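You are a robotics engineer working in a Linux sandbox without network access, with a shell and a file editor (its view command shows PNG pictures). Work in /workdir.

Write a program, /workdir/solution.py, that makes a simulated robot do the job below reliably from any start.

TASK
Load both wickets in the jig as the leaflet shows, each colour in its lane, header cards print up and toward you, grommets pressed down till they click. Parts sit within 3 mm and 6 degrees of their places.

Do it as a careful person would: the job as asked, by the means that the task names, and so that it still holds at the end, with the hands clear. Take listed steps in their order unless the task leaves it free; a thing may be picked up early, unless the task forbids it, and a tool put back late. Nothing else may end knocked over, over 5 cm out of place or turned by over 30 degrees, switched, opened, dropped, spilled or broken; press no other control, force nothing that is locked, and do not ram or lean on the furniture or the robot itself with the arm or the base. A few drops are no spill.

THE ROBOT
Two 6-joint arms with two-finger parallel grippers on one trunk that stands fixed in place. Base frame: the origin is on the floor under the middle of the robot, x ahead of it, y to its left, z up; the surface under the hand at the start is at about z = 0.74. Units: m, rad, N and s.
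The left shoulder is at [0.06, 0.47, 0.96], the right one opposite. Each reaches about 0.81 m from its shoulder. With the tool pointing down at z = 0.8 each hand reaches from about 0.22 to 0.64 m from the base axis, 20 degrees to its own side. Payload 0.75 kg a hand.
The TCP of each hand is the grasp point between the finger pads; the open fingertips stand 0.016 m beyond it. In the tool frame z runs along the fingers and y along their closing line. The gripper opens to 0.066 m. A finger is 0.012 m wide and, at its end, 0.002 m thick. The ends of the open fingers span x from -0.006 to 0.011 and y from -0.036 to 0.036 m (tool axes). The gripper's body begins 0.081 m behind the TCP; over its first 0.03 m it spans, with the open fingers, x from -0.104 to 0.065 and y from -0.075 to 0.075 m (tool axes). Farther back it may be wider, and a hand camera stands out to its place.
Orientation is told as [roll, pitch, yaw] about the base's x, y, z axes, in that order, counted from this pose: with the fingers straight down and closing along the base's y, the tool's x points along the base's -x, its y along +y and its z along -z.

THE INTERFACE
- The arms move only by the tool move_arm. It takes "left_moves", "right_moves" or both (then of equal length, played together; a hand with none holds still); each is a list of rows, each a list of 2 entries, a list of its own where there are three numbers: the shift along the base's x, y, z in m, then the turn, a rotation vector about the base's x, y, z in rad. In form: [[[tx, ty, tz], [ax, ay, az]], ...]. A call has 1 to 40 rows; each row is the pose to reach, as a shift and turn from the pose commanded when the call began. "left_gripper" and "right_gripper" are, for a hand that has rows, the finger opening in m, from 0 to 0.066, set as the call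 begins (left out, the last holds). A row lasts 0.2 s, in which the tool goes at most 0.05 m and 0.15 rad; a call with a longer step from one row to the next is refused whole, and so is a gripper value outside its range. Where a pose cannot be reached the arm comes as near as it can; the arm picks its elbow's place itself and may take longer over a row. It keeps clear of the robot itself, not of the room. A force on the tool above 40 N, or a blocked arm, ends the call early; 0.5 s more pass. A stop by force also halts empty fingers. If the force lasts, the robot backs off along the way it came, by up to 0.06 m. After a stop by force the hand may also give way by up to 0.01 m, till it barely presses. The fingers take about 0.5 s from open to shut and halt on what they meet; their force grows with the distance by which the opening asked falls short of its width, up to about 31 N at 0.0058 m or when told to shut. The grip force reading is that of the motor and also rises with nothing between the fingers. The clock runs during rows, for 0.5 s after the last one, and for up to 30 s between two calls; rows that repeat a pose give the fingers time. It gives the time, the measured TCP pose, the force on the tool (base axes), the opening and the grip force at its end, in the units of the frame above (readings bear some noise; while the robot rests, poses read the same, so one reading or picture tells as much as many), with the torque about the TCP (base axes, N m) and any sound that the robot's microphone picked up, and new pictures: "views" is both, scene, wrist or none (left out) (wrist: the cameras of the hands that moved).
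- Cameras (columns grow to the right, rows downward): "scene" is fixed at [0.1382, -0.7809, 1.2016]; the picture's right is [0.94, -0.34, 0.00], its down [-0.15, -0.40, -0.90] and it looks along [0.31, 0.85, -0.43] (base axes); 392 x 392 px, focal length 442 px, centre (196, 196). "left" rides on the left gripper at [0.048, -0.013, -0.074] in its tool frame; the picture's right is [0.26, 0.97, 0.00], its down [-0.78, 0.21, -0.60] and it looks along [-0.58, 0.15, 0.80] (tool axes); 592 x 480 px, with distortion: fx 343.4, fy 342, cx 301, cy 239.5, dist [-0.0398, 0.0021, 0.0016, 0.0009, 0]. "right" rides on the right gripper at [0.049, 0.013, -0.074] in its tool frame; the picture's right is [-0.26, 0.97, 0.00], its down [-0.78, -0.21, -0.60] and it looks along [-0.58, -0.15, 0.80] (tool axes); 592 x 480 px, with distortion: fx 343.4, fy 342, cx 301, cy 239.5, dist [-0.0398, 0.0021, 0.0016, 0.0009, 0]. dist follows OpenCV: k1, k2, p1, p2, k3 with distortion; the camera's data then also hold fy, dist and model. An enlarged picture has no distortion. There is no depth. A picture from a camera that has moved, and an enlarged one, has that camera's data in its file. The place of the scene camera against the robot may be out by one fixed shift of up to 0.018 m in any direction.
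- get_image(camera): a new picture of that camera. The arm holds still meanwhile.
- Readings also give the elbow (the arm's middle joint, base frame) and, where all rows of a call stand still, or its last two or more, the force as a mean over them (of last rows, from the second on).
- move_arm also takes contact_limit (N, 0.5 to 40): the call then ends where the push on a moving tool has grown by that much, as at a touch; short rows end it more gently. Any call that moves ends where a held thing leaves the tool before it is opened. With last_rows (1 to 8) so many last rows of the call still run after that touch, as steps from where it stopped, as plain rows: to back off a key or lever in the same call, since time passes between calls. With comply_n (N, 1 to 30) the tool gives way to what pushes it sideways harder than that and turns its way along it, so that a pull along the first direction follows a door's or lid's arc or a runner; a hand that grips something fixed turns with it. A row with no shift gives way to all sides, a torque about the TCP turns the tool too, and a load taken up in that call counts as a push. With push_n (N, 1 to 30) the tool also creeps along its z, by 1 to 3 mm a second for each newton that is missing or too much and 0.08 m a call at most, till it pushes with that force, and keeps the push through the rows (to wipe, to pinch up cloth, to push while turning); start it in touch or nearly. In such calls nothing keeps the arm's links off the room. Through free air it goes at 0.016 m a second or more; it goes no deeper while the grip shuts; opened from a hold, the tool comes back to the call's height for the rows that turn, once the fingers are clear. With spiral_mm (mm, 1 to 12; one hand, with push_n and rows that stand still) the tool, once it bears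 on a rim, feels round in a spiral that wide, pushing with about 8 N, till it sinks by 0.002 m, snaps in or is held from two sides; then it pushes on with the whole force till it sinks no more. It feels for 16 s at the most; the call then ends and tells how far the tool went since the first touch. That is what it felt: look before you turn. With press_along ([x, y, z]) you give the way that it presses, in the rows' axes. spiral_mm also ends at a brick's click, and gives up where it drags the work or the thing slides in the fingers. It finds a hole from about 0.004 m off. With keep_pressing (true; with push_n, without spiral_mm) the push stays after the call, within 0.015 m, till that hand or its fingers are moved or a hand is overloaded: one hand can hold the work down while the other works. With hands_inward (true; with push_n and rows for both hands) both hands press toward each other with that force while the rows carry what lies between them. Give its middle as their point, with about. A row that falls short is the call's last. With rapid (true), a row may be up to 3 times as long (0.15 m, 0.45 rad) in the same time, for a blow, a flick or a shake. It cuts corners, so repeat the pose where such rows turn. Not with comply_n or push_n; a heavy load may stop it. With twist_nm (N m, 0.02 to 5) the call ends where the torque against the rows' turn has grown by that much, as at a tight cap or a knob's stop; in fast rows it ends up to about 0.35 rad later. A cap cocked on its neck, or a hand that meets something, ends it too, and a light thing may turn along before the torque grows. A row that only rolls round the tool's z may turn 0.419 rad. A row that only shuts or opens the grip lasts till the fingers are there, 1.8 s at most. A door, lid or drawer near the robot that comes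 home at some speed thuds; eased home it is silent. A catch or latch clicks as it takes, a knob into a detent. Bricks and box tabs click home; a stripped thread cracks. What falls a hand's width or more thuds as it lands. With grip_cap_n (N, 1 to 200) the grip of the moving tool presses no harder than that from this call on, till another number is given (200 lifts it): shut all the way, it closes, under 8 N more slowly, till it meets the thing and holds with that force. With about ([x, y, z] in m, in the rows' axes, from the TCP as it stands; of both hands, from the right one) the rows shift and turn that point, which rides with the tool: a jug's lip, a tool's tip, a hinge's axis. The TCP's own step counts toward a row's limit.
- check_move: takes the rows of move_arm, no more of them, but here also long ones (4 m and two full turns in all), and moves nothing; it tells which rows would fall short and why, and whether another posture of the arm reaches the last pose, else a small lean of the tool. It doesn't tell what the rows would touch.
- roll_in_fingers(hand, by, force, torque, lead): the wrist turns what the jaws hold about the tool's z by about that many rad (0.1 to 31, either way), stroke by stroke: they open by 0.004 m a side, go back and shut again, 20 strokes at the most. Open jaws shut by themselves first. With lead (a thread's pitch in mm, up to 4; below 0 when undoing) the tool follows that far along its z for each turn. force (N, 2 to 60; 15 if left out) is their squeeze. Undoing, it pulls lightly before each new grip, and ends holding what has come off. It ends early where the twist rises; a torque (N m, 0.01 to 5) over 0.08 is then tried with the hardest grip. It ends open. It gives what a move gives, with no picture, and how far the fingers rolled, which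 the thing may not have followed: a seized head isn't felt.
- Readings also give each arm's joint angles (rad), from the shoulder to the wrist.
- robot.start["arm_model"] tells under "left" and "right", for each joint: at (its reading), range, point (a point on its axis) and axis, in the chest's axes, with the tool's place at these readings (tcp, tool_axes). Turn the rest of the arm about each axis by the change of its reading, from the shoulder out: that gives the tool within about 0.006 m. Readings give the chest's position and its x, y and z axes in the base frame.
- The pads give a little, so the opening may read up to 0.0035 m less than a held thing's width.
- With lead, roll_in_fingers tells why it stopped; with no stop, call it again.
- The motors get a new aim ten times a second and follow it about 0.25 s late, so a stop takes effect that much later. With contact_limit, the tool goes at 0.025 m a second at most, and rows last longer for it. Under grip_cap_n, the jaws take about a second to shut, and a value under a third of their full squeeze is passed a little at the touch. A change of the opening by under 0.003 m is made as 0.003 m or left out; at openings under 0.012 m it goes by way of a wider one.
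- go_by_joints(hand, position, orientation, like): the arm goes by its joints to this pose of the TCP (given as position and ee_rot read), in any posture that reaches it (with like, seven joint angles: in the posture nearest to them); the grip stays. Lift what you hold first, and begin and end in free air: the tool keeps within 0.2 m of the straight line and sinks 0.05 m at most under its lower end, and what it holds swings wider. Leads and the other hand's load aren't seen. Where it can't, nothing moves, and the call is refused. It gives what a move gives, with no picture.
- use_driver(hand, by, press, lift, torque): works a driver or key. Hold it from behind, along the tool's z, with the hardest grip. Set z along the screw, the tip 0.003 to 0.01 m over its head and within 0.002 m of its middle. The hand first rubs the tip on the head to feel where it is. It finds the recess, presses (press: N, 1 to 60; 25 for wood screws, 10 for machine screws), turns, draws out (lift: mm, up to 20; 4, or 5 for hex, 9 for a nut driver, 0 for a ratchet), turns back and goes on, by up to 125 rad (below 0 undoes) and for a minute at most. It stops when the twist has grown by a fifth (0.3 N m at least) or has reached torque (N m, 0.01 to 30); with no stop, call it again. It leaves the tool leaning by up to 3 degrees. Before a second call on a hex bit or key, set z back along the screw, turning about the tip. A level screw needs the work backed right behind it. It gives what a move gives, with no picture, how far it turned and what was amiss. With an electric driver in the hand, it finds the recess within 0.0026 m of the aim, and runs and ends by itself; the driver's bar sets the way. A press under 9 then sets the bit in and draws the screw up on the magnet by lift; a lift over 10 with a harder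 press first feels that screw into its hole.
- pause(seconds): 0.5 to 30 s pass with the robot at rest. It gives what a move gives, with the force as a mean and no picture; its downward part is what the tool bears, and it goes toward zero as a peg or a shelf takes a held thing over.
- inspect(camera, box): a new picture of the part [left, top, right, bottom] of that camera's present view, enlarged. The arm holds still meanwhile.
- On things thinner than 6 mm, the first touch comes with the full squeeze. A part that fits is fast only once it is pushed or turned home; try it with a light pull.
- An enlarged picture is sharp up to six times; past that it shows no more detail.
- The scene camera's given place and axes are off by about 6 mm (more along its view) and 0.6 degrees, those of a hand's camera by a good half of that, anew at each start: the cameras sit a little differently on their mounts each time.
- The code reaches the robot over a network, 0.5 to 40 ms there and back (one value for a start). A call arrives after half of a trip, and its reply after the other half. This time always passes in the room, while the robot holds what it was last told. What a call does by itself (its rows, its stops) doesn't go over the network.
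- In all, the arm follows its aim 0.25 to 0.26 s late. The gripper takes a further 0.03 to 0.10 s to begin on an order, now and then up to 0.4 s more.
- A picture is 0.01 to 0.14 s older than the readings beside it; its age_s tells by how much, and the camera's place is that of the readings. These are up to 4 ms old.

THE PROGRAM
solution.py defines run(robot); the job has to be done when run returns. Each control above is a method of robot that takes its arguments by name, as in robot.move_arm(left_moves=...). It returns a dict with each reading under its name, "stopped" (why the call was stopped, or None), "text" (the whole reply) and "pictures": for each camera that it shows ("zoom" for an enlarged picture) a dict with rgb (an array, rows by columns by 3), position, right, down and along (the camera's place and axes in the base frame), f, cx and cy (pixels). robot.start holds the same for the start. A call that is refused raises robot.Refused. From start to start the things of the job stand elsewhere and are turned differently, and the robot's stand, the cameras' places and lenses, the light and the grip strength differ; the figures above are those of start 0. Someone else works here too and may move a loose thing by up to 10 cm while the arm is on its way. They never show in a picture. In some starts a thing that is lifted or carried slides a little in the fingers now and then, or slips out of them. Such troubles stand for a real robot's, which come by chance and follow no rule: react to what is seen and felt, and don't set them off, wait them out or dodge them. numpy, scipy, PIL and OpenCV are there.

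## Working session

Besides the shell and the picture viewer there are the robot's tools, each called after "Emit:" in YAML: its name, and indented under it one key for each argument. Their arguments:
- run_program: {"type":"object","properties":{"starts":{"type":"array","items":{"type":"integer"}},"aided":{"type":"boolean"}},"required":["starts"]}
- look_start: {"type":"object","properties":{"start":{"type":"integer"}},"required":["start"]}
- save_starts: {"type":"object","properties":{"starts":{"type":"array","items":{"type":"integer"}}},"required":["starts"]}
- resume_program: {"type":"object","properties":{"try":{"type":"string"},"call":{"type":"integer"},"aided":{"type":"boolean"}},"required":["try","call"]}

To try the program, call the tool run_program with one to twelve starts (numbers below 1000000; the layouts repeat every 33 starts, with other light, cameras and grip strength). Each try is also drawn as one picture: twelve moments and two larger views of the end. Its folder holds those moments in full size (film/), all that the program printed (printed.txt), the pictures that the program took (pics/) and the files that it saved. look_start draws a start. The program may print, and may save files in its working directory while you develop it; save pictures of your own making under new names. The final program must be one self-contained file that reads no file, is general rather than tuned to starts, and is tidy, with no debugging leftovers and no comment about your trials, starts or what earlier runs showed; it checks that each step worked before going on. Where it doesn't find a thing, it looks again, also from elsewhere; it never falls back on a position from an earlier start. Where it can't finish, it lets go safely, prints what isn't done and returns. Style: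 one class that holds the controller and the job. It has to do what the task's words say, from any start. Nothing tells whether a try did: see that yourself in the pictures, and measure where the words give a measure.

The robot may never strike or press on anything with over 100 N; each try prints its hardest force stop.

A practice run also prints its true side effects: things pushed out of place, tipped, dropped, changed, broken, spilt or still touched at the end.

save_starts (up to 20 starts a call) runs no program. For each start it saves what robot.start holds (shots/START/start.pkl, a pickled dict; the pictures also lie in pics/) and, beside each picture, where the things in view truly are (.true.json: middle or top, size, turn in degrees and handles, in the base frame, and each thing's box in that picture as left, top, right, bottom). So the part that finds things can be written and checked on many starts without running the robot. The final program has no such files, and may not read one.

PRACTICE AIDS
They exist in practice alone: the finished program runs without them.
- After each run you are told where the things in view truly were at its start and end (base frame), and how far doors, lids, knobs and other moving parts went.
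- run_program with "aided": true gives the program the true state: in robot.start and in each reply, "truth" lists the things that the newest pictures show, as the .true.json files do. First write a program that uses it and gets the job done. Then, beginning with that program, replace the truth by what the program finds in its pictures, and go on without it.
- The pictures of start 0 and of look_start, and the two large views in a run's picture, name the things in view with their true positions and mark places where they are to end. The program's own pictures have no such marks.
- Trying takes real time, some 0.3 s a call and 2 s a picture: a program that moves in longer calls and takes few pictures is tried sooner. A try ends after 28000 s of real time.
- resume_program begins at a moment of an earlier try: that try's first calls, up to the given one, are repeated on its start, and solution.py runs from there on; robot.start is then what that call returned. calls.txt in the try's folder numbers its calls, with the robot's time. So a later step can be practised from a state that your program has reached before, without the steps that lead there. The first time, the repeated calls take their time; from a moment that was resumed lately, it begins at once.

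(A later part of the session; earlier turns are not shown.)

```bash
cd /workdir && cut -c1-150 runs/031_start1/dev.txt
```

```text
  [77] best_fit holder 2s #58 0.95 0.46 -> 0.95
  [85] best_fit holder 1s #60 0.95 -> 0.95
  [85] FOUND holder [  73. -154.   13.] y-160 t1 true[-0. -1.  0.] y20 t0
[87] PICK grom l c5.7 y-45 l30 at(0,0,6) VIA(30,238,0,-10)
[116] PICK wick l c0.5 y-0 l10 at(0,0,68)
  [153] thread x15 (-2.3 0.6 -7.0)
  [164] seated [ 0.1  0.3 -0.1] s0.94 true[-0. -0.  0.] y-1 t0 
[164] PICK wick r c4.0 y-150 l25 at(-1,16,50)
  [213] thread x27 (0.8 -0.6 -8.5)
  [224] seated [ 0.8  0.  -1.3] s0.94 true[-1. -0.  1.] y0 t0 
[224] PICK back l c0.6 y-0 l-5 at(-77,0,-2)
  [240] DROP backing [-84. 283. 146.]
  [241] TEXT ['heard: thud']
Trouble: dropped
  [252] best_fit backing 6s #84 0.03 0.05 0.98 0.79 0.97 0.79 -> 0.98
  [258] best_fit backing 3s #90 0.18 0.00 0.94 0.79 -> 0.94
  [258] FOUND backing [-83. 283.  16.] y-3 t0 true[-1. -0.  0.] y-3 t0
[258] PICK back l c0.8 y-0 l-0 at(-77,0,-2)
  [294] thread x15 (-1.0 1.5 -6.6)
  [310] seated [-1.1  0.8 -0.9] s0.78 true[-1.  0.  1.] y0 t0 
[310] PICK back r c2.5 y-0 l20 at(-92,0,-0)
  [348] thread x21 (-2.2 -0.1 -11.7)
  [362] seated [-0.2 -1.  -0.3] s0.90 true[-1.  0.  0.] y0 t0 
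[362] PICK blue l c0.6 y-0 l-5 at(-77,0,4)
  [397] thread x17 (-0.2 0.6 -8.3)
  [412] seated [-1.   0.7  0. ] s0.79 true[ 0.  0. -0.] y0 t0 
[412] PICK pink l c1.2 y-0 l10 at(-77,0,5)
  [432] DROP pink [-133.  -99.  169.]
  [433] TEXT ['heard: thud']
Trouble: dropped
  [444] best_fit pink 5s #118 0.20 0.12 0.98 0.85 0.98 0.83 -> 0.98
  [451] best_fit pink 3s #124 0.07 0.05 0.96 0.84 -> 0.96
  [451] FOUND pink [-132. -180.    7.] y1 t0 true[-1.  0.  0.] y181 t180
[451] PICK pink r c8.1 y-0 l10 at(-17,0,5) VIA(-37,-161,0,-7)
[477] PICK pink l c1.6 y-0 l15 at(-92,0,5)
  [517] thread x18 (-0.6 1.8 -7.4)
  [528] seated [-0.3  0.5 -0.2] s0.81 true[0. 0. 0.] y180 t180 
[528] SHOVE
  [541] shove [-107.   134.8   14. ] [-2.1, 1.5, 1.6]
  [542] shove [-106.8  138.4   14.5] [4.4, -4.1, -3.2]
  [543] shove [-106.8  144.2   14.1] [4.5, -4.2, -3.7]
  [544] shove [-106.2  149.1   14.2] [4.6, -3.5, -3.9]
  [545] shove [-106.8  154.5   14.4] [4.9, -4.0, -4.1]
  [546] shove [-106.9  154.6   14.5] [4.9, -3.9, -2.8]
  [547] shove [-106.9  154.6   14.5] [4.8, -3.3, -2.7]
  [548] shove [-106.9  154.6   14.5] [4.5, -2.9, -2.7]
  [549] shove [-107.8  155.7   13.9] [-1.4, 0.7, 2.1]
  [550] shove [-107.9  155.7   13.8] [-0.9, 0.2, 2.9]
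  [551] shove [-107.8  155.6   13.8] [-3.2, 2.7, 4.2]
  [552] shove [-107.8  155.6   13.8] [-3.3, 3.1, 4.0]
  [557] shoved (0.1 -0.4 -0.1|-0.0 0.2 -0.1)
[557] SHOVE
  [568] shove [-106.6  134.8   13.7] [-1.0, 0.3, 5.0]
  [569] shove [-107.   139.9   14.4] [4.9, -4.0, -2.6]
  [570] shove [-106.8  144.1   14.5] [5.0, -3.8, -4.2]
  [571] shove [-106.6  149.3   13.7] [5.6, -4.3, -3.1]
  [572] shove [-106.7  155.1   14.6] [5.1, -4.1, -3.3]
  [573] shove [-107.4  156.1   13.8] [-2.0, 1.1, 2.1]
  [574] shove [-107.4  156.1   13.8] [-2.9, 2.1, 3.9]
  [575] shove [-107.4  156.1   13.8] [-5.2, 4.3, 4.0]
  [576] shove [-107.3  156.    13.7] [-4.7, 3.5, 4.7]
  [577] shove [-107.3  155.9   13.7] [-6.8, 4.4, 5.5]
  [578] shove [-107.1  155.8   13.8] [-5.2, 3.5, 4.8]
  [579] shove [-107.1  155.6   13.8] [-6.0, 4.2, 5.4]
  [584] shoved (1.1 0.3 -0.3|-0.1 0.1 -0.2)
[584] SHOVE
  [594] shove [-106.8  136.4   13.8] [-0.6, 0.1, 3.7]
  [595] shove [-106.5  140.5   15.7] [5.2, -4.4, -2.5]
  [596] shove [-108.5  145.1   15.3] [6.0, -3.0, -4.0]
  [597] shove [-107.   151.5   15.2] [5.6, -4.2, -2.9]
  [598] shove [-106.   156.9   14.4] [5.4, -4.1, -3.5]
  [599] shove [-106.3  157.1   14.6] [5.7, -3.5, -3.6]
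  [600] shove [-108.1  157.4   13.8] [-2.0, 2.0, 2.3]
  [601] shove [-108.1  157.4   13.8] [-2.5, 2.5, 2.8]
  [602] shove [-108.   157.3   13.8] [-3.8, 2.2, 2.8]
  [603] shove [-108.   157.3   13.7] [-5.2, 4.3, 4.0]
  [604] shove [-107.1  156.9   13.6] [-6.8, 5.7, 7.7]
  [605] shove [-107.1  156.8   13.8] [-5.1, 3.3, 4.6]
  [610] shoved (0.6 1.1 0.1|0.0 0.0 0.0)
[610] SHOVE
  [620] shove [-105.6  137.4   13.7] [-1.9, 1.3, 4.2]
  [621] shove [-104.9  140.7   15.6] [5.3, -4.4, -3.3]
  [622] shove [-105.7  145.9   15.2] [5.7, -3.5, -2.8]
  [623] shove [-105.6  152.    15.1] [5.2, -4.3, -3.5]
  [624] shove [-106.1  157.7   15.3] [4.3, -4.3, -3.8]
  [625] shove [-105.3  158.5   14.9] [0.3, -0.2, 1.8]
  [626] shove [-105.9  158.8   13.7] [-2.3, 1.8, 1.1]
  [627] shove [-105.8  158.8   13.7] [-3.5, 3.4, 4.0]
  [628] shove [-105.8  158.8   13.8] [-3.5, 2.6, 3.0]
  [629] shove [-105.8  158.8   13.9] [-4.5, 4.4, 5.5]
  [630] shove [-105.7  158.7   13.8] [-4.6, 4.5, 4.6]
  [631] shove [-105.3  158.    13.6] [-5.4, 3.7, 4.6]
  [636] shoved (0.7 -0.3 -0.1|-0.0 0.0 -0.1)
[636] SHOVE
  [648] shove [-106.5  137.8   13.7] [-1.2, 1.0, 3.4]
  [649] shove [-105.8  141.5   14.8] [4.5, -4.2, -4.3]
  [650] shove [-105.8  147.6   15.5] [3.8, -3.8, -2.8]
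  [651] shove [-106.2  150.8   14.5] [5.2, -4.7, -3.3]
  [652] shove [-107.   156.9   14.6] [5.0, -4.6, -3.2]
  [653] shove [-108.   158.3   13.8] [-2.0, 0.6, 2.9]
  [654] shove [-107.9  158.4   13.8] [-4.4, 2.2, 2.9]
  [655] shove [-107.9  158.4   13.8] [-3.4, 1.7, 2.9]
  [656] shove [-108.   158.4   13.7] [-4.7, 3.0, 4.6]
  [657] shove [-106.7  158.2   13.7] [-6.3, 4.1, 5.1]
  [658] shove [-106.4  158.1   13.8] [-6.7, 3.9, 5.4]
  [659] shove [-106.3  158.    13.8] [-5.4, 3.8, 5.0]
  [664] shoved (0.6 0.1 0.2|0.0 -0.1 0.1)
[664] SHOVE
  [674] shove [-103.9  137.4   13.8] [0.7, -0.8, 6.8]
  [675] shove [-103.9  141.5   14.6] [5.5, -3.0, -4.4]
  [676] shove [-104.5  146.3   14.2] [6.0, -3.4, -3.3]
  [677] shove [-103.4  151.9   14.9] [5.6, -3.7, -4.0]
  [678] shove [-103.7  157.4   14.8] [5.3, -4.0, -2.6]
  [679] shove [-104.6  159.1   13.8] [-1.9, 2.0, 1.6]
  [680] shove [-104.9  159.2   13.8] [-5.7, 4.5, 5.1]
  [681] shove [-104.7  159.1   13.8] [-4.8, 3.0, 4.7]
  [682] shove [-104.4  158.9   13.7] [-5.9, 4.8, 5.3]
  [683] shove [-104.1  158.6   13.8] [-6.0, 4.7, 4.7]
  [684] shove [-104.   158.7   13.8] [-5.4, 4.2, 5.2]
  [685] shove [-103.4  157.9   13.6] [-4.5, 2.7, 5.4]
  [690] shoved (1.0 -0.8 0.0|-0.0 0.1 -0.1)
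[690] SHOVE
  [700] shove [-103.2  136.1   13.6] [0.8, -0.1, 8.6]
  [701] shove [-102.8  139.8   13.9] [3.6, -4.0, -3.3]
  [702] shove [-102.1  145.9   15. ] [6.0, -2.7, -2.1]
  [703] shove [-103.2  150.8   14.7] [4.8, -4.3, -3.1]
  [704] shove [-103.7  156.4   14.6] [4.9, -3.4, -2.6]
  [705] shove [-104.2  157.    13.6] [-2.1, 0.3, 3.1]
  [706] shove [-104.2  157.    13.7] [-2.8, 2.1, 4.1]
  [707] shove [-104.2  157.    13.7] [-4.3, 2.4, 4.1]
  [708] shove [-104.2  156.9   13.8] [-4.8, 4.1, 5.0]
  [709] shove [-104.   156.8   13.8] [-5.5, 3.6, 4.9]
  [710] shove [-103.9  156.7   13.7] [-5.5, 4.9, 4.9]
  [711] shove [-103.8  156.6   13.7] [-4.8, 4.1, 4.1]
  [716] shoved (0.5 0.4 -0.1|0.0 -0.0 0.1)
[716] SHOVE
  [727] shove [-102.5  137.2   13.7] [-1.0, 0.5, 6.7]
  [728] shove [-100.6  140.4   15.1] [3.9, -3.6, -3.5]
  [729] shove [-101.6  146.5   14.9] [5.0, -3.6, -4.0]
  [730] shove [-103.   152.6   14.8] [4.8, -3.5, -4.3]
  [731] shove [-102.3  157.3   14.8] [5.2, -3.5, -3.4]
  [732] shove [-103.3  158.1   14.8] [5.2, -2.7, -3.7]
  [733] shove [-103.8  158.3   13.9] [0.2, 0.5, 1.5]
  [734] shove [-103.8  158.3   13.7] [-3.2, 2.3, 2.8]
  [735] shove [-103.9  158.2   13.7] [-3.3, 2.4, 3.7]
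  [736] shove [-103.8  158.2   13.7] [-4.2, 3.8, 5.2]
  [737] shove [-102.9  157.2   13.8] [-5.8, 5.3, 3.9]
  [738] shove [-102.7  157.    13.8] [-5.1, 4.7, 4.3]
  [743] shoved (0.8 -0.8 0.3|0.0 -0.1 -0.1)
[743] SHOVE
  [753] shove [-104.3  137.    13.7] [-1.9, 2.0, 3.1]
  [754] shove [-104.   140.7   14.2] [5.9, -4.1, -3.9]
  [755] shove [-103.2  144.8   14.8] [5.4, -4.5, -3.2]
  [756] shove [-103.3  151.5   14.5] [4.6, -2.9, -2.2]
  [757] shove [-104.2  156.8   15.2] [6.2, -3.2, -4.1]
  [758] shove [-104.8  158.    13.8] [-1.3, 1.4, 2.7]
  [759] shove [-104.7  157.9   13.9] [1.8, -0.5, -2.8]
  [760] shove [-104.6  157.5   13.9] [-0.9, 0.8, 2.4]
  [761] shove [-104.6  157.4   13.8] [-2.7, 2.8, 3.6]
  [762] shove [-104.5  157.5   13.8] [-3.7, 2.2, 3.1]
  [763] shove [-104.5  157.2   13.6] [-2.5, 2.0, 3.2]
  [764] shove [-104.3  157.1   13.6] [-5.3, 3.2, 5.0]
  [769] shoved (0.2 0.8 -0.1|-0.0 0.0 0.1)
[769] SHOVE
  [779] shove [-101.7  136.9   13.7] [-1.9, -0.1, 0.8]
  [780] shove [-100.3  140.    15. ] [5.6, -3.9, -3.4]
  [781] shove [-101.3  145.    15. ] [6.1, -4.0, -3.6]
  [782] shove [-102.1  150.5   15.6] [4.0, -3.7, -3.7]
  [783] shove [-100.9  156.8   15.5] [4.8, -3.4, -3.1]
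  [784] shove [-101.   157.    15.7] [5.7, -3.8, -3.2]
  [785] shove [-101.1  157.1   15.7] [5.1, -3.1, -2.7]
  [786] shove [-101.1  157.1   15.8] [3.8, -3.2, -3.5]
  [787] shove [-101.1  157.1   15.8] [3.6, -2.4, -2.9]
  [788] shove [-101.8  157.2   14.4] [0.1, 0.6, 1.1]
  [789] shove [-102.2  157.4   14.6] [1.0, -1.1, -3.6]
  [790] shove [-102.4  157.3   14.7] [1.1, -0.1, -3.2]
  [795] shoved (0.1 -0.0 -0.1|0.0 -0.0 -0.0)
[795] SHOVE
  [809] shove [-101.6  136.4   13.8] [-1.8, 2.6, 3.4]
  [810] shove [-102.2  137.8   14.2] [3.5, -4.0, -3.7]
  [811] shove [-101.2  145.1   15.3] [5.3, -4.3, -2.7]
  [812] shove [-100.5  150.3   14.9] [4.7, -3.3, -3.1]
  [813] shove [-100.8  156.5   15.5] [6.2, -3.0, -3.8]
  [814] shove [-100.4  156.3   15.4] [4.0, -3.2, -2.6]
  [815] shove [-100.6  156.5   15.4] [4.0, -4.1, -2.6]
  [816] shove [-100.7  156.6   15.6] [5.2, -3.2, -4.6]
  [817] shove [-100.8  156.6   15.6] [4.6, -4.2, -3.4]
  [818] shove [-101.   156.8   15.6] [4.1, -1.7, -3.5]
  [819] shove [-102.4  157.3   14.3] [-1.1, 1.0, 1.5]
  [820] shove [-102.6  157.6   13.8] [-2.1, 1.5, 3.1]
  [825] shoved (-1.0 -0.3 -0.1|0.0 -0.0 -0.1)
[825] SHOVE
  [836] shove [-103.1  136.8   13.8] [-1.5, 0.9, 4.3]
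  [837] shove [-101.5  139.8   14.2] [4.9, -4.8, -3.6]
  [838] shove [-102.9  145.6   14.3] [5.6, -3.8, -3.7]
  [839] shove [-102.7  150.7   14.3] [5.4, -3.4, -3.5]
  [840] shove [-102.2  157.    14.2] [5.5, -5.1, -2.5]
  [841] shove [-102.2  157.1   14.2] [5.1, -3.4, -2.6]
  [842] shove [-102.4  157.2   14.4] [5.7, -3.8, -3.4]
  [843] shove [-102.6  157.3   14.5] [6.1, -3.3, -3.4]
  [844] shove [-102.8  156.6   15. ] [4.3, -3.5, -3.3]
  [845] shove [-102.9  156.6   15.1] [5.0, -3.5, -4.5]
  [846] shove [-102.9  156.6   15.1] [4.0, -3.0, -2.8]
  [847] shove [-104.5  157.7   14.2] [-1.7, 1.0, 1.6]
  [852] shoved (-0.1 0.4 0.2|-0.0 0.1 -0.0)
Giving up: too many troubles
```

```bash
cd /workdir; wc -l dev/core.py; sed -n 1,420p dev/core.py
```

```text
1606 dev/core.py
"""Loads two wire wickets in the jig: wickets, backing cards, bag wads, header cards, grommets.

Each arm first calibrates itself against the jig with its hand camera. From then on all poses are
in the jig's frame: the origin lies on the table under the middle between the two slots, x points
away from the robot and z up. Things are found by colour, measured by fitting their edges, and
measured again in the fingers before they are set in.
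"""
from contextlib import suppress
from itertools import product
from types import SimpleNamespace as Record

import cv2
import numpy as np
from scipy.optimize import least_squares
from scipy.spatial.transform import Rotation

SIDES = ("left", "right")

# ---- The robot (m, rad) ----
UPPER_ARM, FOREARM, HAND, JOINT_AXES = (0.05955, 0.0, 0.3), 0.3, 0.1998, (2, 1, 1, 2, 1, 2)
# How far a joint's command must lead its reading against its load and its friction, at lift angles 0 and 1.
SAG = np.array([[0, -13.5, -5.5, 0, -1.5, 0], [0, -27.5, -5.5, 0, -1.5, 0]]) * 1e-3
PLAY = np.array([[1.3, 10, 2, 1.2, 0.3, 1.2], [1.3, 16, 2, 1.2, 0.3, 1.2]]) * 1e-3
STIFFNESS = np.array([43, 265, 227, 10, 37, 10])  # N m per rad
DOWN = np.diag([-1.0, 1.0, -1.0, 1.0])  # the tool pointing down and facing along x
TIP = np.array([0.0036, 0.0, 0.0151])  # midway between the fingertips, in the tool frame
OPEN, TRUNK_FRONT, MOST_BEND, MOST_LEAN = 0.066, 0.15, 2.35, 0.92
# A finger's cross-sections from the tip up: z, x range, and y range beyond half the opening.
FINGER = np.array([[0.0151, -0.0013, 0.0085, 0.0, 0.0019],
                   [-0.0399, -0.0207, 0.0196, 0.0051, 0.0254],
                   [-0.0520, -0.0270, 0.0290, 0.0065, 0.0280],
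                   [-0.0810, -0.0270, 0.0270, 0.0080, 0.0280]])

# ---- The things of the job (m); a flat part's origin lies under the middle between its holes ----
TABLE_Z, JIG_TOP, REST_TOP, SLOT_FLOOR, LANE_Y, LEG_Y = 0.74, 0.026, 0.014, 0.005, 0.052, 0.016
LEG_RADIUS, HOLE_RADIUS, BORE_RADIUS = 0.002, 0.003, 0.0021
CHAMFER, SQUASH = 0.001, 0.0046  # of a grommet: its rims, and the share by which a newton of grip flattens it
LEAFLET_SLOPE = np.radians(63)
BOXES = {
    "pedestal": ((-0.200, -0.800, 0), (0.190, 0.800, 0.105)),  # the robot's own, which the hands must keep off
    "jig": ((-0.195, -0.100, 0), (0.045, 0.100, JIG_TOP)),
    "leaflet": ((0, -0.210, 0), (0.200, 0.210, 0.265)),
    "holder": ((-0.022, -0.032, 0), (0.022, 0.032, 0.026)),
    "rest": ((-0.130, -0.018, 0), (0.130, 0.018, REST_TOP)),
    "wicket": ((-0.002, -0.018, 0), (0.002, 0.018, 0.082)),
    "backing": ((-0.170, -0.028, 0), (0.016, 0.028, 0.004)),
    "blue": ((-0.170, -0.028, 0), (0.016, 0.028, 0.014)),
    "pink": ((-0.170, -0.028, 0), (0.016, 0.028, 0.014)),
    "header": ((-0.026, -0.028, 0), (0.016, 0.028, 0.004)),
    "grommet": ((-0.007, -0.007, 0), (0.007, 0.007, 0.012)),
}
BOXES = {kind: np.array(box, float) for kind, box in BOXES.items()}
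SQUEEZE = {"backing": 12, "header": 12, "grommet": 9}  # N; cards and rubber are held gently
DETOUR = 2.0  # what it costs to put a part down on its way, against the cost of an awkward hold
COUNTS = {"leaflet": 1, "blue": 2, "pink": 2, "backing": 2, "header": 2, "holder": 2, "grommet": 4, "wicket": 2}
TABLE = np.array([[-0.42, -0.72], [0.32, 0.66]])  # where things are looked for
BEHIND_JIG = np.array([[0.06, -0.25], [0.32, 0.25]])  # where the leaflet's foot is looked for
WADS, CARDS = ("blue", "pink"), ("backing", "header")
FLAT = WADS + CARDS
LABEL = np.array([[0.024, -0.026, JIG_TOP], [0.041, 0.026, JIG_TOP]])  # about a lane's middle
SLOT = np.array([[-0.00275, -0.0184, JIG_TOP], [0.00275, 0.0184, JIG_TOP]])
# Colours against the table's: log red/green, log blue/green, least log brightness.
COLOURS = {"jig": (0.25, -0.30, -0.9), "holder": (0.30, -0.28, -0.9), "rest": (0.28, -0.23, -0.9),
           "backing": (0.33, -0.38, -0.9), "blue": (-0.31, 0.28, -0.7), "pink": (0.35, 0.15, -0.6),
           "header": (0.06, 0.04, 0.2), "leaflet": (0.06, 0.04, 0.05), "grommet": (0.92, -0.03, -1.9)}


def frame(shift=(0, 0, 0), turn=(0, 0, 0)):
    """Pose matrices from shifts and rotation vectors."""
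    shift, turn = np.broadcast_arrays(np.asarray(shift, float), np.asarray(turn, float))
    pose = np.zeros(shift.shape[:-1] + (4, 4))
    rotation = Rotation.from_rotvec(np.array(turn).reshape(-1, 3)).as_matrix()
    pose[..., :3, :3] = rotation.reshape(shift.shape + (3,))
    pose[..., :3, 3] = shift
    pose[..., 3, 3] = 1
    return pose


def spin(axis, angle):
    """Pose matrices that turn about one coordinate axis."""
    pose = np.tile(np.eye(4), np.shape(angle) + (1, 1))
    i, j = (axis + 1) % 3, (axis + 2) % 3
    pose[..., i, i] = pose[..., j, j] = np.cos(angle)
    pose[..., j, i] = np.sin(angle)
    pose[..., i, j] = -pose[..., j, i]
    return pose


def twist(pose):
    """Shifts and rotation vectors of pose matrices, six numbers each."""
    turn = Rotation.from_matrix(pose[..., :3, :3].reshape(-1, 3, 3)).as_rotvec()
    return np.concatenate([pose[..., :3, 3], turn.reshape(pose.shape[:-2] + (3,))], -1)


def inverse(pose):
    result = np.array(pose)
    result[..., :3, :3] = np.swapaxes(pose[..., :3, :3], -1, -2)
    result[..., :3, 3] = -np.einsum("...ij,...j->...i", result[..., :3, :3], pose[..., :3, 3])
    return result


def apply(pose, points):
    """Carries one point, or a list of points, by one pose or by many."""
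    points = np.asarray(points, pose.dtype)
    if points.ndim == 1:
        return pose[..., :3, :3] @ points + pose[..., :3, 3]
    return points @ np.swapaxes(pose[..., :3, :3], -1, -2) + pose[..., None, :3, 3]


def raised(pose, height):
    return frame((0, 0, height)) @ pose


def length(vectors):
    return np.linalg.norm(vectors, axis=-1)


def heading(pose):
    return np.arctan2(pose[..., 1, 0], pose[..., 0, 0])


def wrap(angle):
    return (angle + np.pi) % (2 * np.pi) - np.pi


def grid(*axes):
    """All combinations of the given values, one per row."""
    return np.stack(np.meshgrid(*axes, indexing="ij"), -1).reshape(-1, len(axes))


def corners(box):
    return grid(*np.transpose(box))


def middle_of(kind, pose):
    return apply(pose, BOXES[kind].mean(0))


def grounded(kind, pose):
    """A part's pose shifted till its middle is over the origin and it touches the ground."""
    points = apply(pose, corners(BOXES[kind]))
    return frame(-np.append(points.mean(0)[:2], points[:, 2].min())) @ pose


def seats(kind):
    """The ways in which a part can rest on a level top: upright first, if it can."""
    return [grounded(kind, spin(1, tilt)) for tilt in {"wicket": [np.pi / 2], "grommet": [0, np.pi / 2]}.get(kind, [0])]


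def planes(points):
    """The six outward planes of a block whose eight corners are ordered as by corners()."""
    block, result = points.reshape(2, 2, 2, 3), []
    for axis, end in product(range(3), range(2)):
        face = block.take(end, axis).reshape(4, 3)
        normal = np.cross(face[3] - face[0], face[2] - face[1])
        normal *= np.sign(normal @ (face.mean(0) - points.mean(0))) / length(normal)
        result.append(np.append(normal, -(face @ normal).max()))
    return np.array(result)


def blocks(kind):
    """The corners of the convex blocks that make up a thing."""
    points = corners(BOXES[kind])
    if kind == "leaflet":
        points[:4, 0] = points[:4, 2] / np.tan(LEAFLET_SLOPE)
    if kind == "wicket":
        return [points * (1, LEG_RADIUS / points[-1, 1], 1) + (0, y, 0) for y in (LEG_Y, -LEG_Y)]
    return [points]


def solids_of(things):
    """The planes of all blocks of these things."""
    return np.array([planes(apply(thing.pose, block)) for thing in things for block in blocks(thing.kind)]).reshape(-1, 6, 4)


def finger_blocks(opening):
    """The corners of the blocks that make up both fingers, in the tool frame."""
    return np.array([[(cut[1 + i], side * (opening / 2 + cut[3 + j]), cut[0])
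                      for i, j, cut in product(range(2), range(2), FINGER[n:n + 2])]
                     for n, side in product(range(len(FINGER) - 1), (1, -1))])


def hidden(eye, points, solids):
    """Which points lie behind any of the solids, as seen from the eye."""
    if not len(solids):
        return np.zeros(len(points), bool)
    height = solids[..., :3] @ eye + solids[..., 3]
    rate = np.einsum("spk,nk->nsp", solids[..., :3], points - eye)
    crossing = -height / np.where(abs(rate) < 1e-12, 1e-12, rate)
    enter = np.where(rate < 0, crossing, 0).max(-1)
    leave = np.where(rate >= 0, crossing, 0.99).min(-1)
    return (enter < leave).any(-1)


def ground(spots, solids):
    """The height of the table, or of the highest solid, at each spot."""
    heights = np.zeros(spots.shape[:-1])
    for solid in solids:
        up = solid[:, 2] > -1e-9
        levels = -(spots[..., :2] @ solid[:, :2].T + solid[:, 3]) / np.where(up, np.maximum(solid[:, 2], 1e-9), solid[:, 2])
        top, bottom = levels[..., up].min(-1), levels[..., ~up].max(-1)
        heights = np.where(top > bottom, np.maximum(heights, top), heights)
    return heights


def ring(centre, radius, count=16):
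    """A level circle as a list of short segments."""
    angle = np.linspace(0, 2 * np.pi, count + 1)
    radius *= 1 + (np.pi / count) ** 2 / 2  # the segments' middles lie on the circle
    points = np.add(centre, radius * np.stack([np.cos(angle), np.sin(angle), 0 * angle], -1))
    return list(zip(points, points[1:]))


def rod_sides(start, end, radius, eye):
    """The two outlines of a cylinder as seen from the eye."""
    start, end = np.array(start, float), np.array(end, float)
    across = np.cross(end - start, eye - start)
    across *= radius / length(across)
    return [(start + across, end + across), (start - across, end - across)]


def box_edges(box, eye):
    """The edges of a box that the eye can see; a box without height gives its four sides."""
    facing = np.array([eye < box[0], eye > box[1]])
    edges = []
    for axis, i, j in product(range(3), range(2), range(2)):
        u, v = (axis + 1) % 3, (axis + 2) % 3
        if box[1, axis] > box[0, axis] and (facing[i, u] or facing[j, v]):
            edge = box.copy()
            edge[:, u], edge[:, v] = box[i, u], box[j, v]
            edges.append(edge)
    return list(np.unique(edges, axis=0)) if edges else []


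def outline(kind, eye):
    """The segments that a thing shows to the eye, in the thing's frame."""
    if kind == "fingers":
        return [block[[a, b]] for block in finger_blocks(OPEN)[:2] for a, b in ((0, 1), (0, 4), (6, 7))]
    if kind == "leaflet":
        return [blocks(kind)[0][[a, b]] for a, b in ((0, 1), (0, 2), (2, 3))]
    top = BOXES[kind][1, 2]
    if kind == "wicket":
        legs = [((0, y, 0.004), (0, y, top - LEG_RADIUS)) for y in (LEG_Y, -LEG_Y)]
        edges = rod_sides((0, -0.013, LEG_RADIUS), (0, 0.013, LEG_RADIUS), LEG_RADIUS, eye)
        for foot, head in legs:
            sides = rod_sides(foot, head, LEG_RADIUS, eye)
            across = sides[0][1] - head
            up = np.cross(eye - head, across) / length(eye - head)
            arc = [head + np.cos(a) * across + np.sin(a) * up * np.sign(up[2]) for a in np.linspace(0, np.pi, 7)]
            edges += sides + list(zip(arc, arc[1:]))
        return edges
    if kind == "grommet":
        radius = BOXES[kind][1, 0]
        face, rim, far_rim = abs(top * (eye[2] < top / 2) - np.array([top, top - CHAMFER, CHAMFER]))
        edges = rod_sides((0, 0, rim), (0, 0, far_rim), radius, eye) + ring((0, 0, rim), radius, 24)
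        edges += [edge for edge in ring((0, 0, far_rim), radius, 24) if (edge[0] + edge[1])[:2] @ eye[:2] > 0]
        if not 0 < eye[2] < top:
            edges += ring((0, 0, face), radius - CHAMFER, 12) + ring((0, 0, face), BORE_RADIUS, 12)
        return edges
    edges = box_edges(BOXES[kind], eye)
    if kind in FLAT:
        edges += ring((0, LEG_Y, top), HOLE_RADIUS) + ring((0, -LEG_Y, top), HOLE_RADIUS)
    if kind == "jig":
        for y in (LANE_Y, -LANE_Y):
            edges += box_edges(LABEL + (0, y, 0), eye)
            far = -np.sign(eye[0]) * SLOT[1, 0]  # a slot's far side shows two edges, so it is left out
            edges += [edge for edge in box_edges(SLOT + (0, y, 0), eye) if not (edge[:, 0] == far).all()]
    return edges


def project(view, points):
    """Pixels of points that are given in the camera's frame."""
    return points[..., :2] / np.maximum(points[..., 2:], 1e-3) * view.focal + view.centre


def silhouette(view, camera, solids):
    """Which pixels of a view show any of the solids; camera is the camera's pose in their frame."""
    rows, columns = view.image.shape[:2]
    pixels = grid(np.arange(1.5, rows, 4), np.arange(1.5, columns, 4))[:, ::-1]
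    rays = np.column_stack([(pixels - view.centre) / view.focal, np.ones(len(pixels))])
    covered = hidden(camera[:3, 3], apply(camera, rays), solids)
    return cv2.resize(covered.reshape(rows // 4, -1).astype(np.float32), (columns, rows)) > 0.5


def sample(image, pixels):
    """Interpolated values of an image; zero outside it."""
    flat = np.ascontiguousarray(pixels, np.float32).reshape(-1, pixels.shape[-2], 2)
    return cv2.remap(image, flat, None, cv2.INTER_LINEAR).reshape(pixels.shape[:-1] + image.shape[2:])


class Trouble(Exception):
    """A step didn't work."""


class WicketLoader:
    """The controller and the job."""

    def __init__(self, robot):
        self.robot = robot
        self.random = np.random.default_rng(0)
        self.arms = [self.describe_arm(side, robot.start) for side in SIDES]
        self.things, self.lanes, self.places = [], [], []
        self.active, self.last_seen, self.snaps = self.arms[0], np.zeros(3), 0
        self.patience = 70  # how many more patches of the table may be searched
        self.read(robot.start)

    # ---------------------------------------------------------------- kinematics

    @staticmethod
    def describe_arm(side, start):
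        """What is known of an arm before its calibration."""
        model, picture = start["arm_model"][side], start["pictures"][side]
        joints = [0, 1, 3, 4, 5, 6]
        mirror = -1 if side == "left" else 1
        tool = frame(start[side + "_position"], Rotation.from_euler("xyz", start[side + "_ee_rot"]).as_rotvec())
        axes = Rotation.from_matrix(np.transpose([picture[key] for key in ("right", "down", "along")]))
        mount = inverse(tool @ DOWN) @ frame(picture["position"], axes.as_rotvec())
        centre = np.array([picture["cx"], picture["cy"]]) - 0.5
        lens = np.array([[picture["f"], 0, centre[0]], [0, picture["fy"], centre[1]], [0, 0, 1]])
        ideal = np.array([[picture["f"], 0, centre[0]], [0, picture["f"], centre[1]], [0, 0, 1]])
        rectify = cv2.initUndistortRectifyMap(lens, np.array(picture["dist"], float), None, ideal,
                                              picture["rgb"].shape[1::-1], cv2.CV_32FC1)
        return Record(side=side, outward=-mirror, joints=joints, signs=np.array([mirror, 1, 1, mirror, 1, mirror]),
                      limits=np.array(model["range"])[joints],
                      shoulder=np.add(model["point"][1], start["chest position"]),
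                      base=frame((0, 0, -TABLE_Z)), offsets=np.zeros(6), mount=mount, given_mount=mount,
                      focal=picture["f"], centre=centre, rectify=rectify, table_colour=None,
                      command=None, ways=np.zeros(6), held=None, grip=None, width=0.0, sightings=[], shunned=[])

    @staticmethod
    def links(arm, q):
        """The frames of the six joints and of the tool in the base frame."""
        steps = [arm.shoulder, (0, 0, 0), UPPER_ARM, (0, 0, FOREARM), (0, 0, 0), (0, 0, 0)]
        pose, result = np.eye(4), []
        for joint, (step, axis) in enumerate(zip(steps, JOINT_AXES)):
            turn = spin(axis, q[..., joint])
            turn[..., :3, 3] = step
            pose = pose @ turn
            result.append(pose)
        return result + [pose @ frame((0, 0, HAND))]

    def jacobian(self, arm, q, point=(0, 0, 0)):
        """How a point of the tool shifts and the tool turns with each joint, in the base frame."""
        *links, tool = self.links(arm, q)
        axes = np.array([link[:3, axis] for link, axis in zip(links, JOINT_AXES)])
        levers = apply(tool, point) - np.array([link[:3, 3] for link in links])
        return np.vstack([np.cross(axes, levers).T, axes.T])

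    def tool(self, arm, q=None):
        """The tool's true pose at these joint readings, or at the present ones."""
        return arm.base @ self.links(arm, (arm.q if q is None else q) + arm.offsets)[-1]

    @staticmethod
    def joints_for(arm, poses):
        """Joint readings that give these true tool poses, and the room (rad) left to the arm's limits."""
        poses = inverse(arm.base) @ poses
        x, y, z = np.moveaxis(poses[..., :3, 3] - HAND * poses[..., :3, 2] - arm.shoulder, -1, 0)
        upper, crank = length(UPPER_ARM), np.arctan2(UPPER_ARM[0], UPPER_ARM[2])
        cosine = (x * x + y * y + z * z - upper ** 2 - FOREARM ** 2) / (2 * upper * FOREARM)
        bend = np.arccos(np.clip(cosine, -1, np.cos(0.2)))
        swing = np.arctan2(y, x)
        lift = np.arctan2(np.hypot(x, y), z) - np.arctan2(FOREARM * np.sin(bend), upper + FOREARM * np.cos(bend))
        wrist = spin(1, -lift - bend) @ spin(2, -swing) @ poses
        q = np.stack([swing, lift - crank, bend + crank, np.arctan2(wrist[..., 1, 2], wrist[..., 0, 2]),
                      np.arccos(np.clip(wrist[..., 2, 2], -1, 1)), np.arctan2(wrist[..., 2, 1], -wrist[..., 2, 0])], -1)
        q = q - arm.offsets
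        room = np.minimum(q - arm.limits[:, 0], arm.limits[:, 1] - q).min(-1)
        room = np.minimum.reduce([room, np.cos(0.2) - cosine + 0.02, q[..., 4] - 0.25, 1.9 - abs(q[..., 3]),
                                  MOST_BEND - q[..., 2], 3 * (x + arm.shoulder[0] - TRUNK_FRONT)])
        return np.clip(q, arm.limits[:, 0] + 0.02, arm.limits[:, 1] - 0.02), room - 0.02

    def read(self, reply):
        """Takes over the readings of a reply; the joint and tool readings are weighed together."""
        self.reply = reply
        self.snaps += any(sound in str(reply.get("heard")) for sound in ("snap", "click"))
        weights = np.repeat([1 / 0.00013, 1 / 0.0006], 3)
        for arm in self.arms:
            q = np.array(reply[arm.side + "_joint angles"])[arm.joints] * arm.signs
            tool, jacobian = self.links(arm, q)[-1], self.jacobian(arm, q) * weights[:, None]
            turn = Rotation.from_euler("xyz", reply[arm.side + "_ee_rot"]).as_matrix() @ (DOWN @ inverse(tool))[:3, :3]
            error = np.append(reply[arm.side + "_position"] - tool[:3, 3], Rotation.from_matrix(turn).as_rotvec())
            arm.q = q + np.linalg.solve(jacobian.T @ jacobian + np.eye(6) / 0.0006 ** 2, jacobian.T @ (error * weights))
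            arm.opening = reply[arm.side + "_gripper_width"]
            if arm.held:
                arm.held.pose = self.tool(arm) @ arm.grip
        return reply

    # ---------------------------------------------------------------- motion

    @staticmethod
    def lead(q, ways):
        """How far the command must be ahead of joints that move these ways."""
        sag, play = (table[0] + np.clip(q[1], -0.3, 1.2) * (table[1] - table[0]) for table in (SAG, PLAY))
        return sag + ways * play

    def anchor(self, arm):
        """Makes the commanded pose known by commanding the present one outright."""
        command = arm.q + self.lead(arm.q, 0)
        pose = self.links(arm, command)[-1]
        arm.command, arm.ways = arm.q, np.zeros(6)
        with suppress(self.robot.Refused):
            self.read(self.robot.go_by_joints(
                hand=arm.side, position=pose[:3, 3].tolist(),
                orientation=Rotation.from_matrix((pose @ DOWN)[:3, :3]).as_euler("xyz").tolist(),
                like=list(self.reply[arm.side + "_joint angles"])))
            arm.command = command

    def follow(self, arm, waypoints, stride=0.04, opening=None, **options):
        """Commands the joint waypoints in turn, at most stride m a row."""
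        rows, last = [], arm.command
        for waypoint in waypoints:
            poses = self.links(arm, np.linspace(last, waypoint, 9))[-1]
            steps = twist(inverse(poses[:-1]) @ poses[1:])
            count = 8 * max(length(steps[:, :3]).max() / stride, length(steps[:, 3:]).max() / (3.2 * stride))
            rows += list(np.linspace(last, waypoint, max(1, int(np.ceil(count))) + 1)[1:])
            last = waypoint
        if opening is not None:
            options[arm.side + "_gripper"] = float(opening)
        while rows:
            start = self.links(arm, arm.command)[-1]
```

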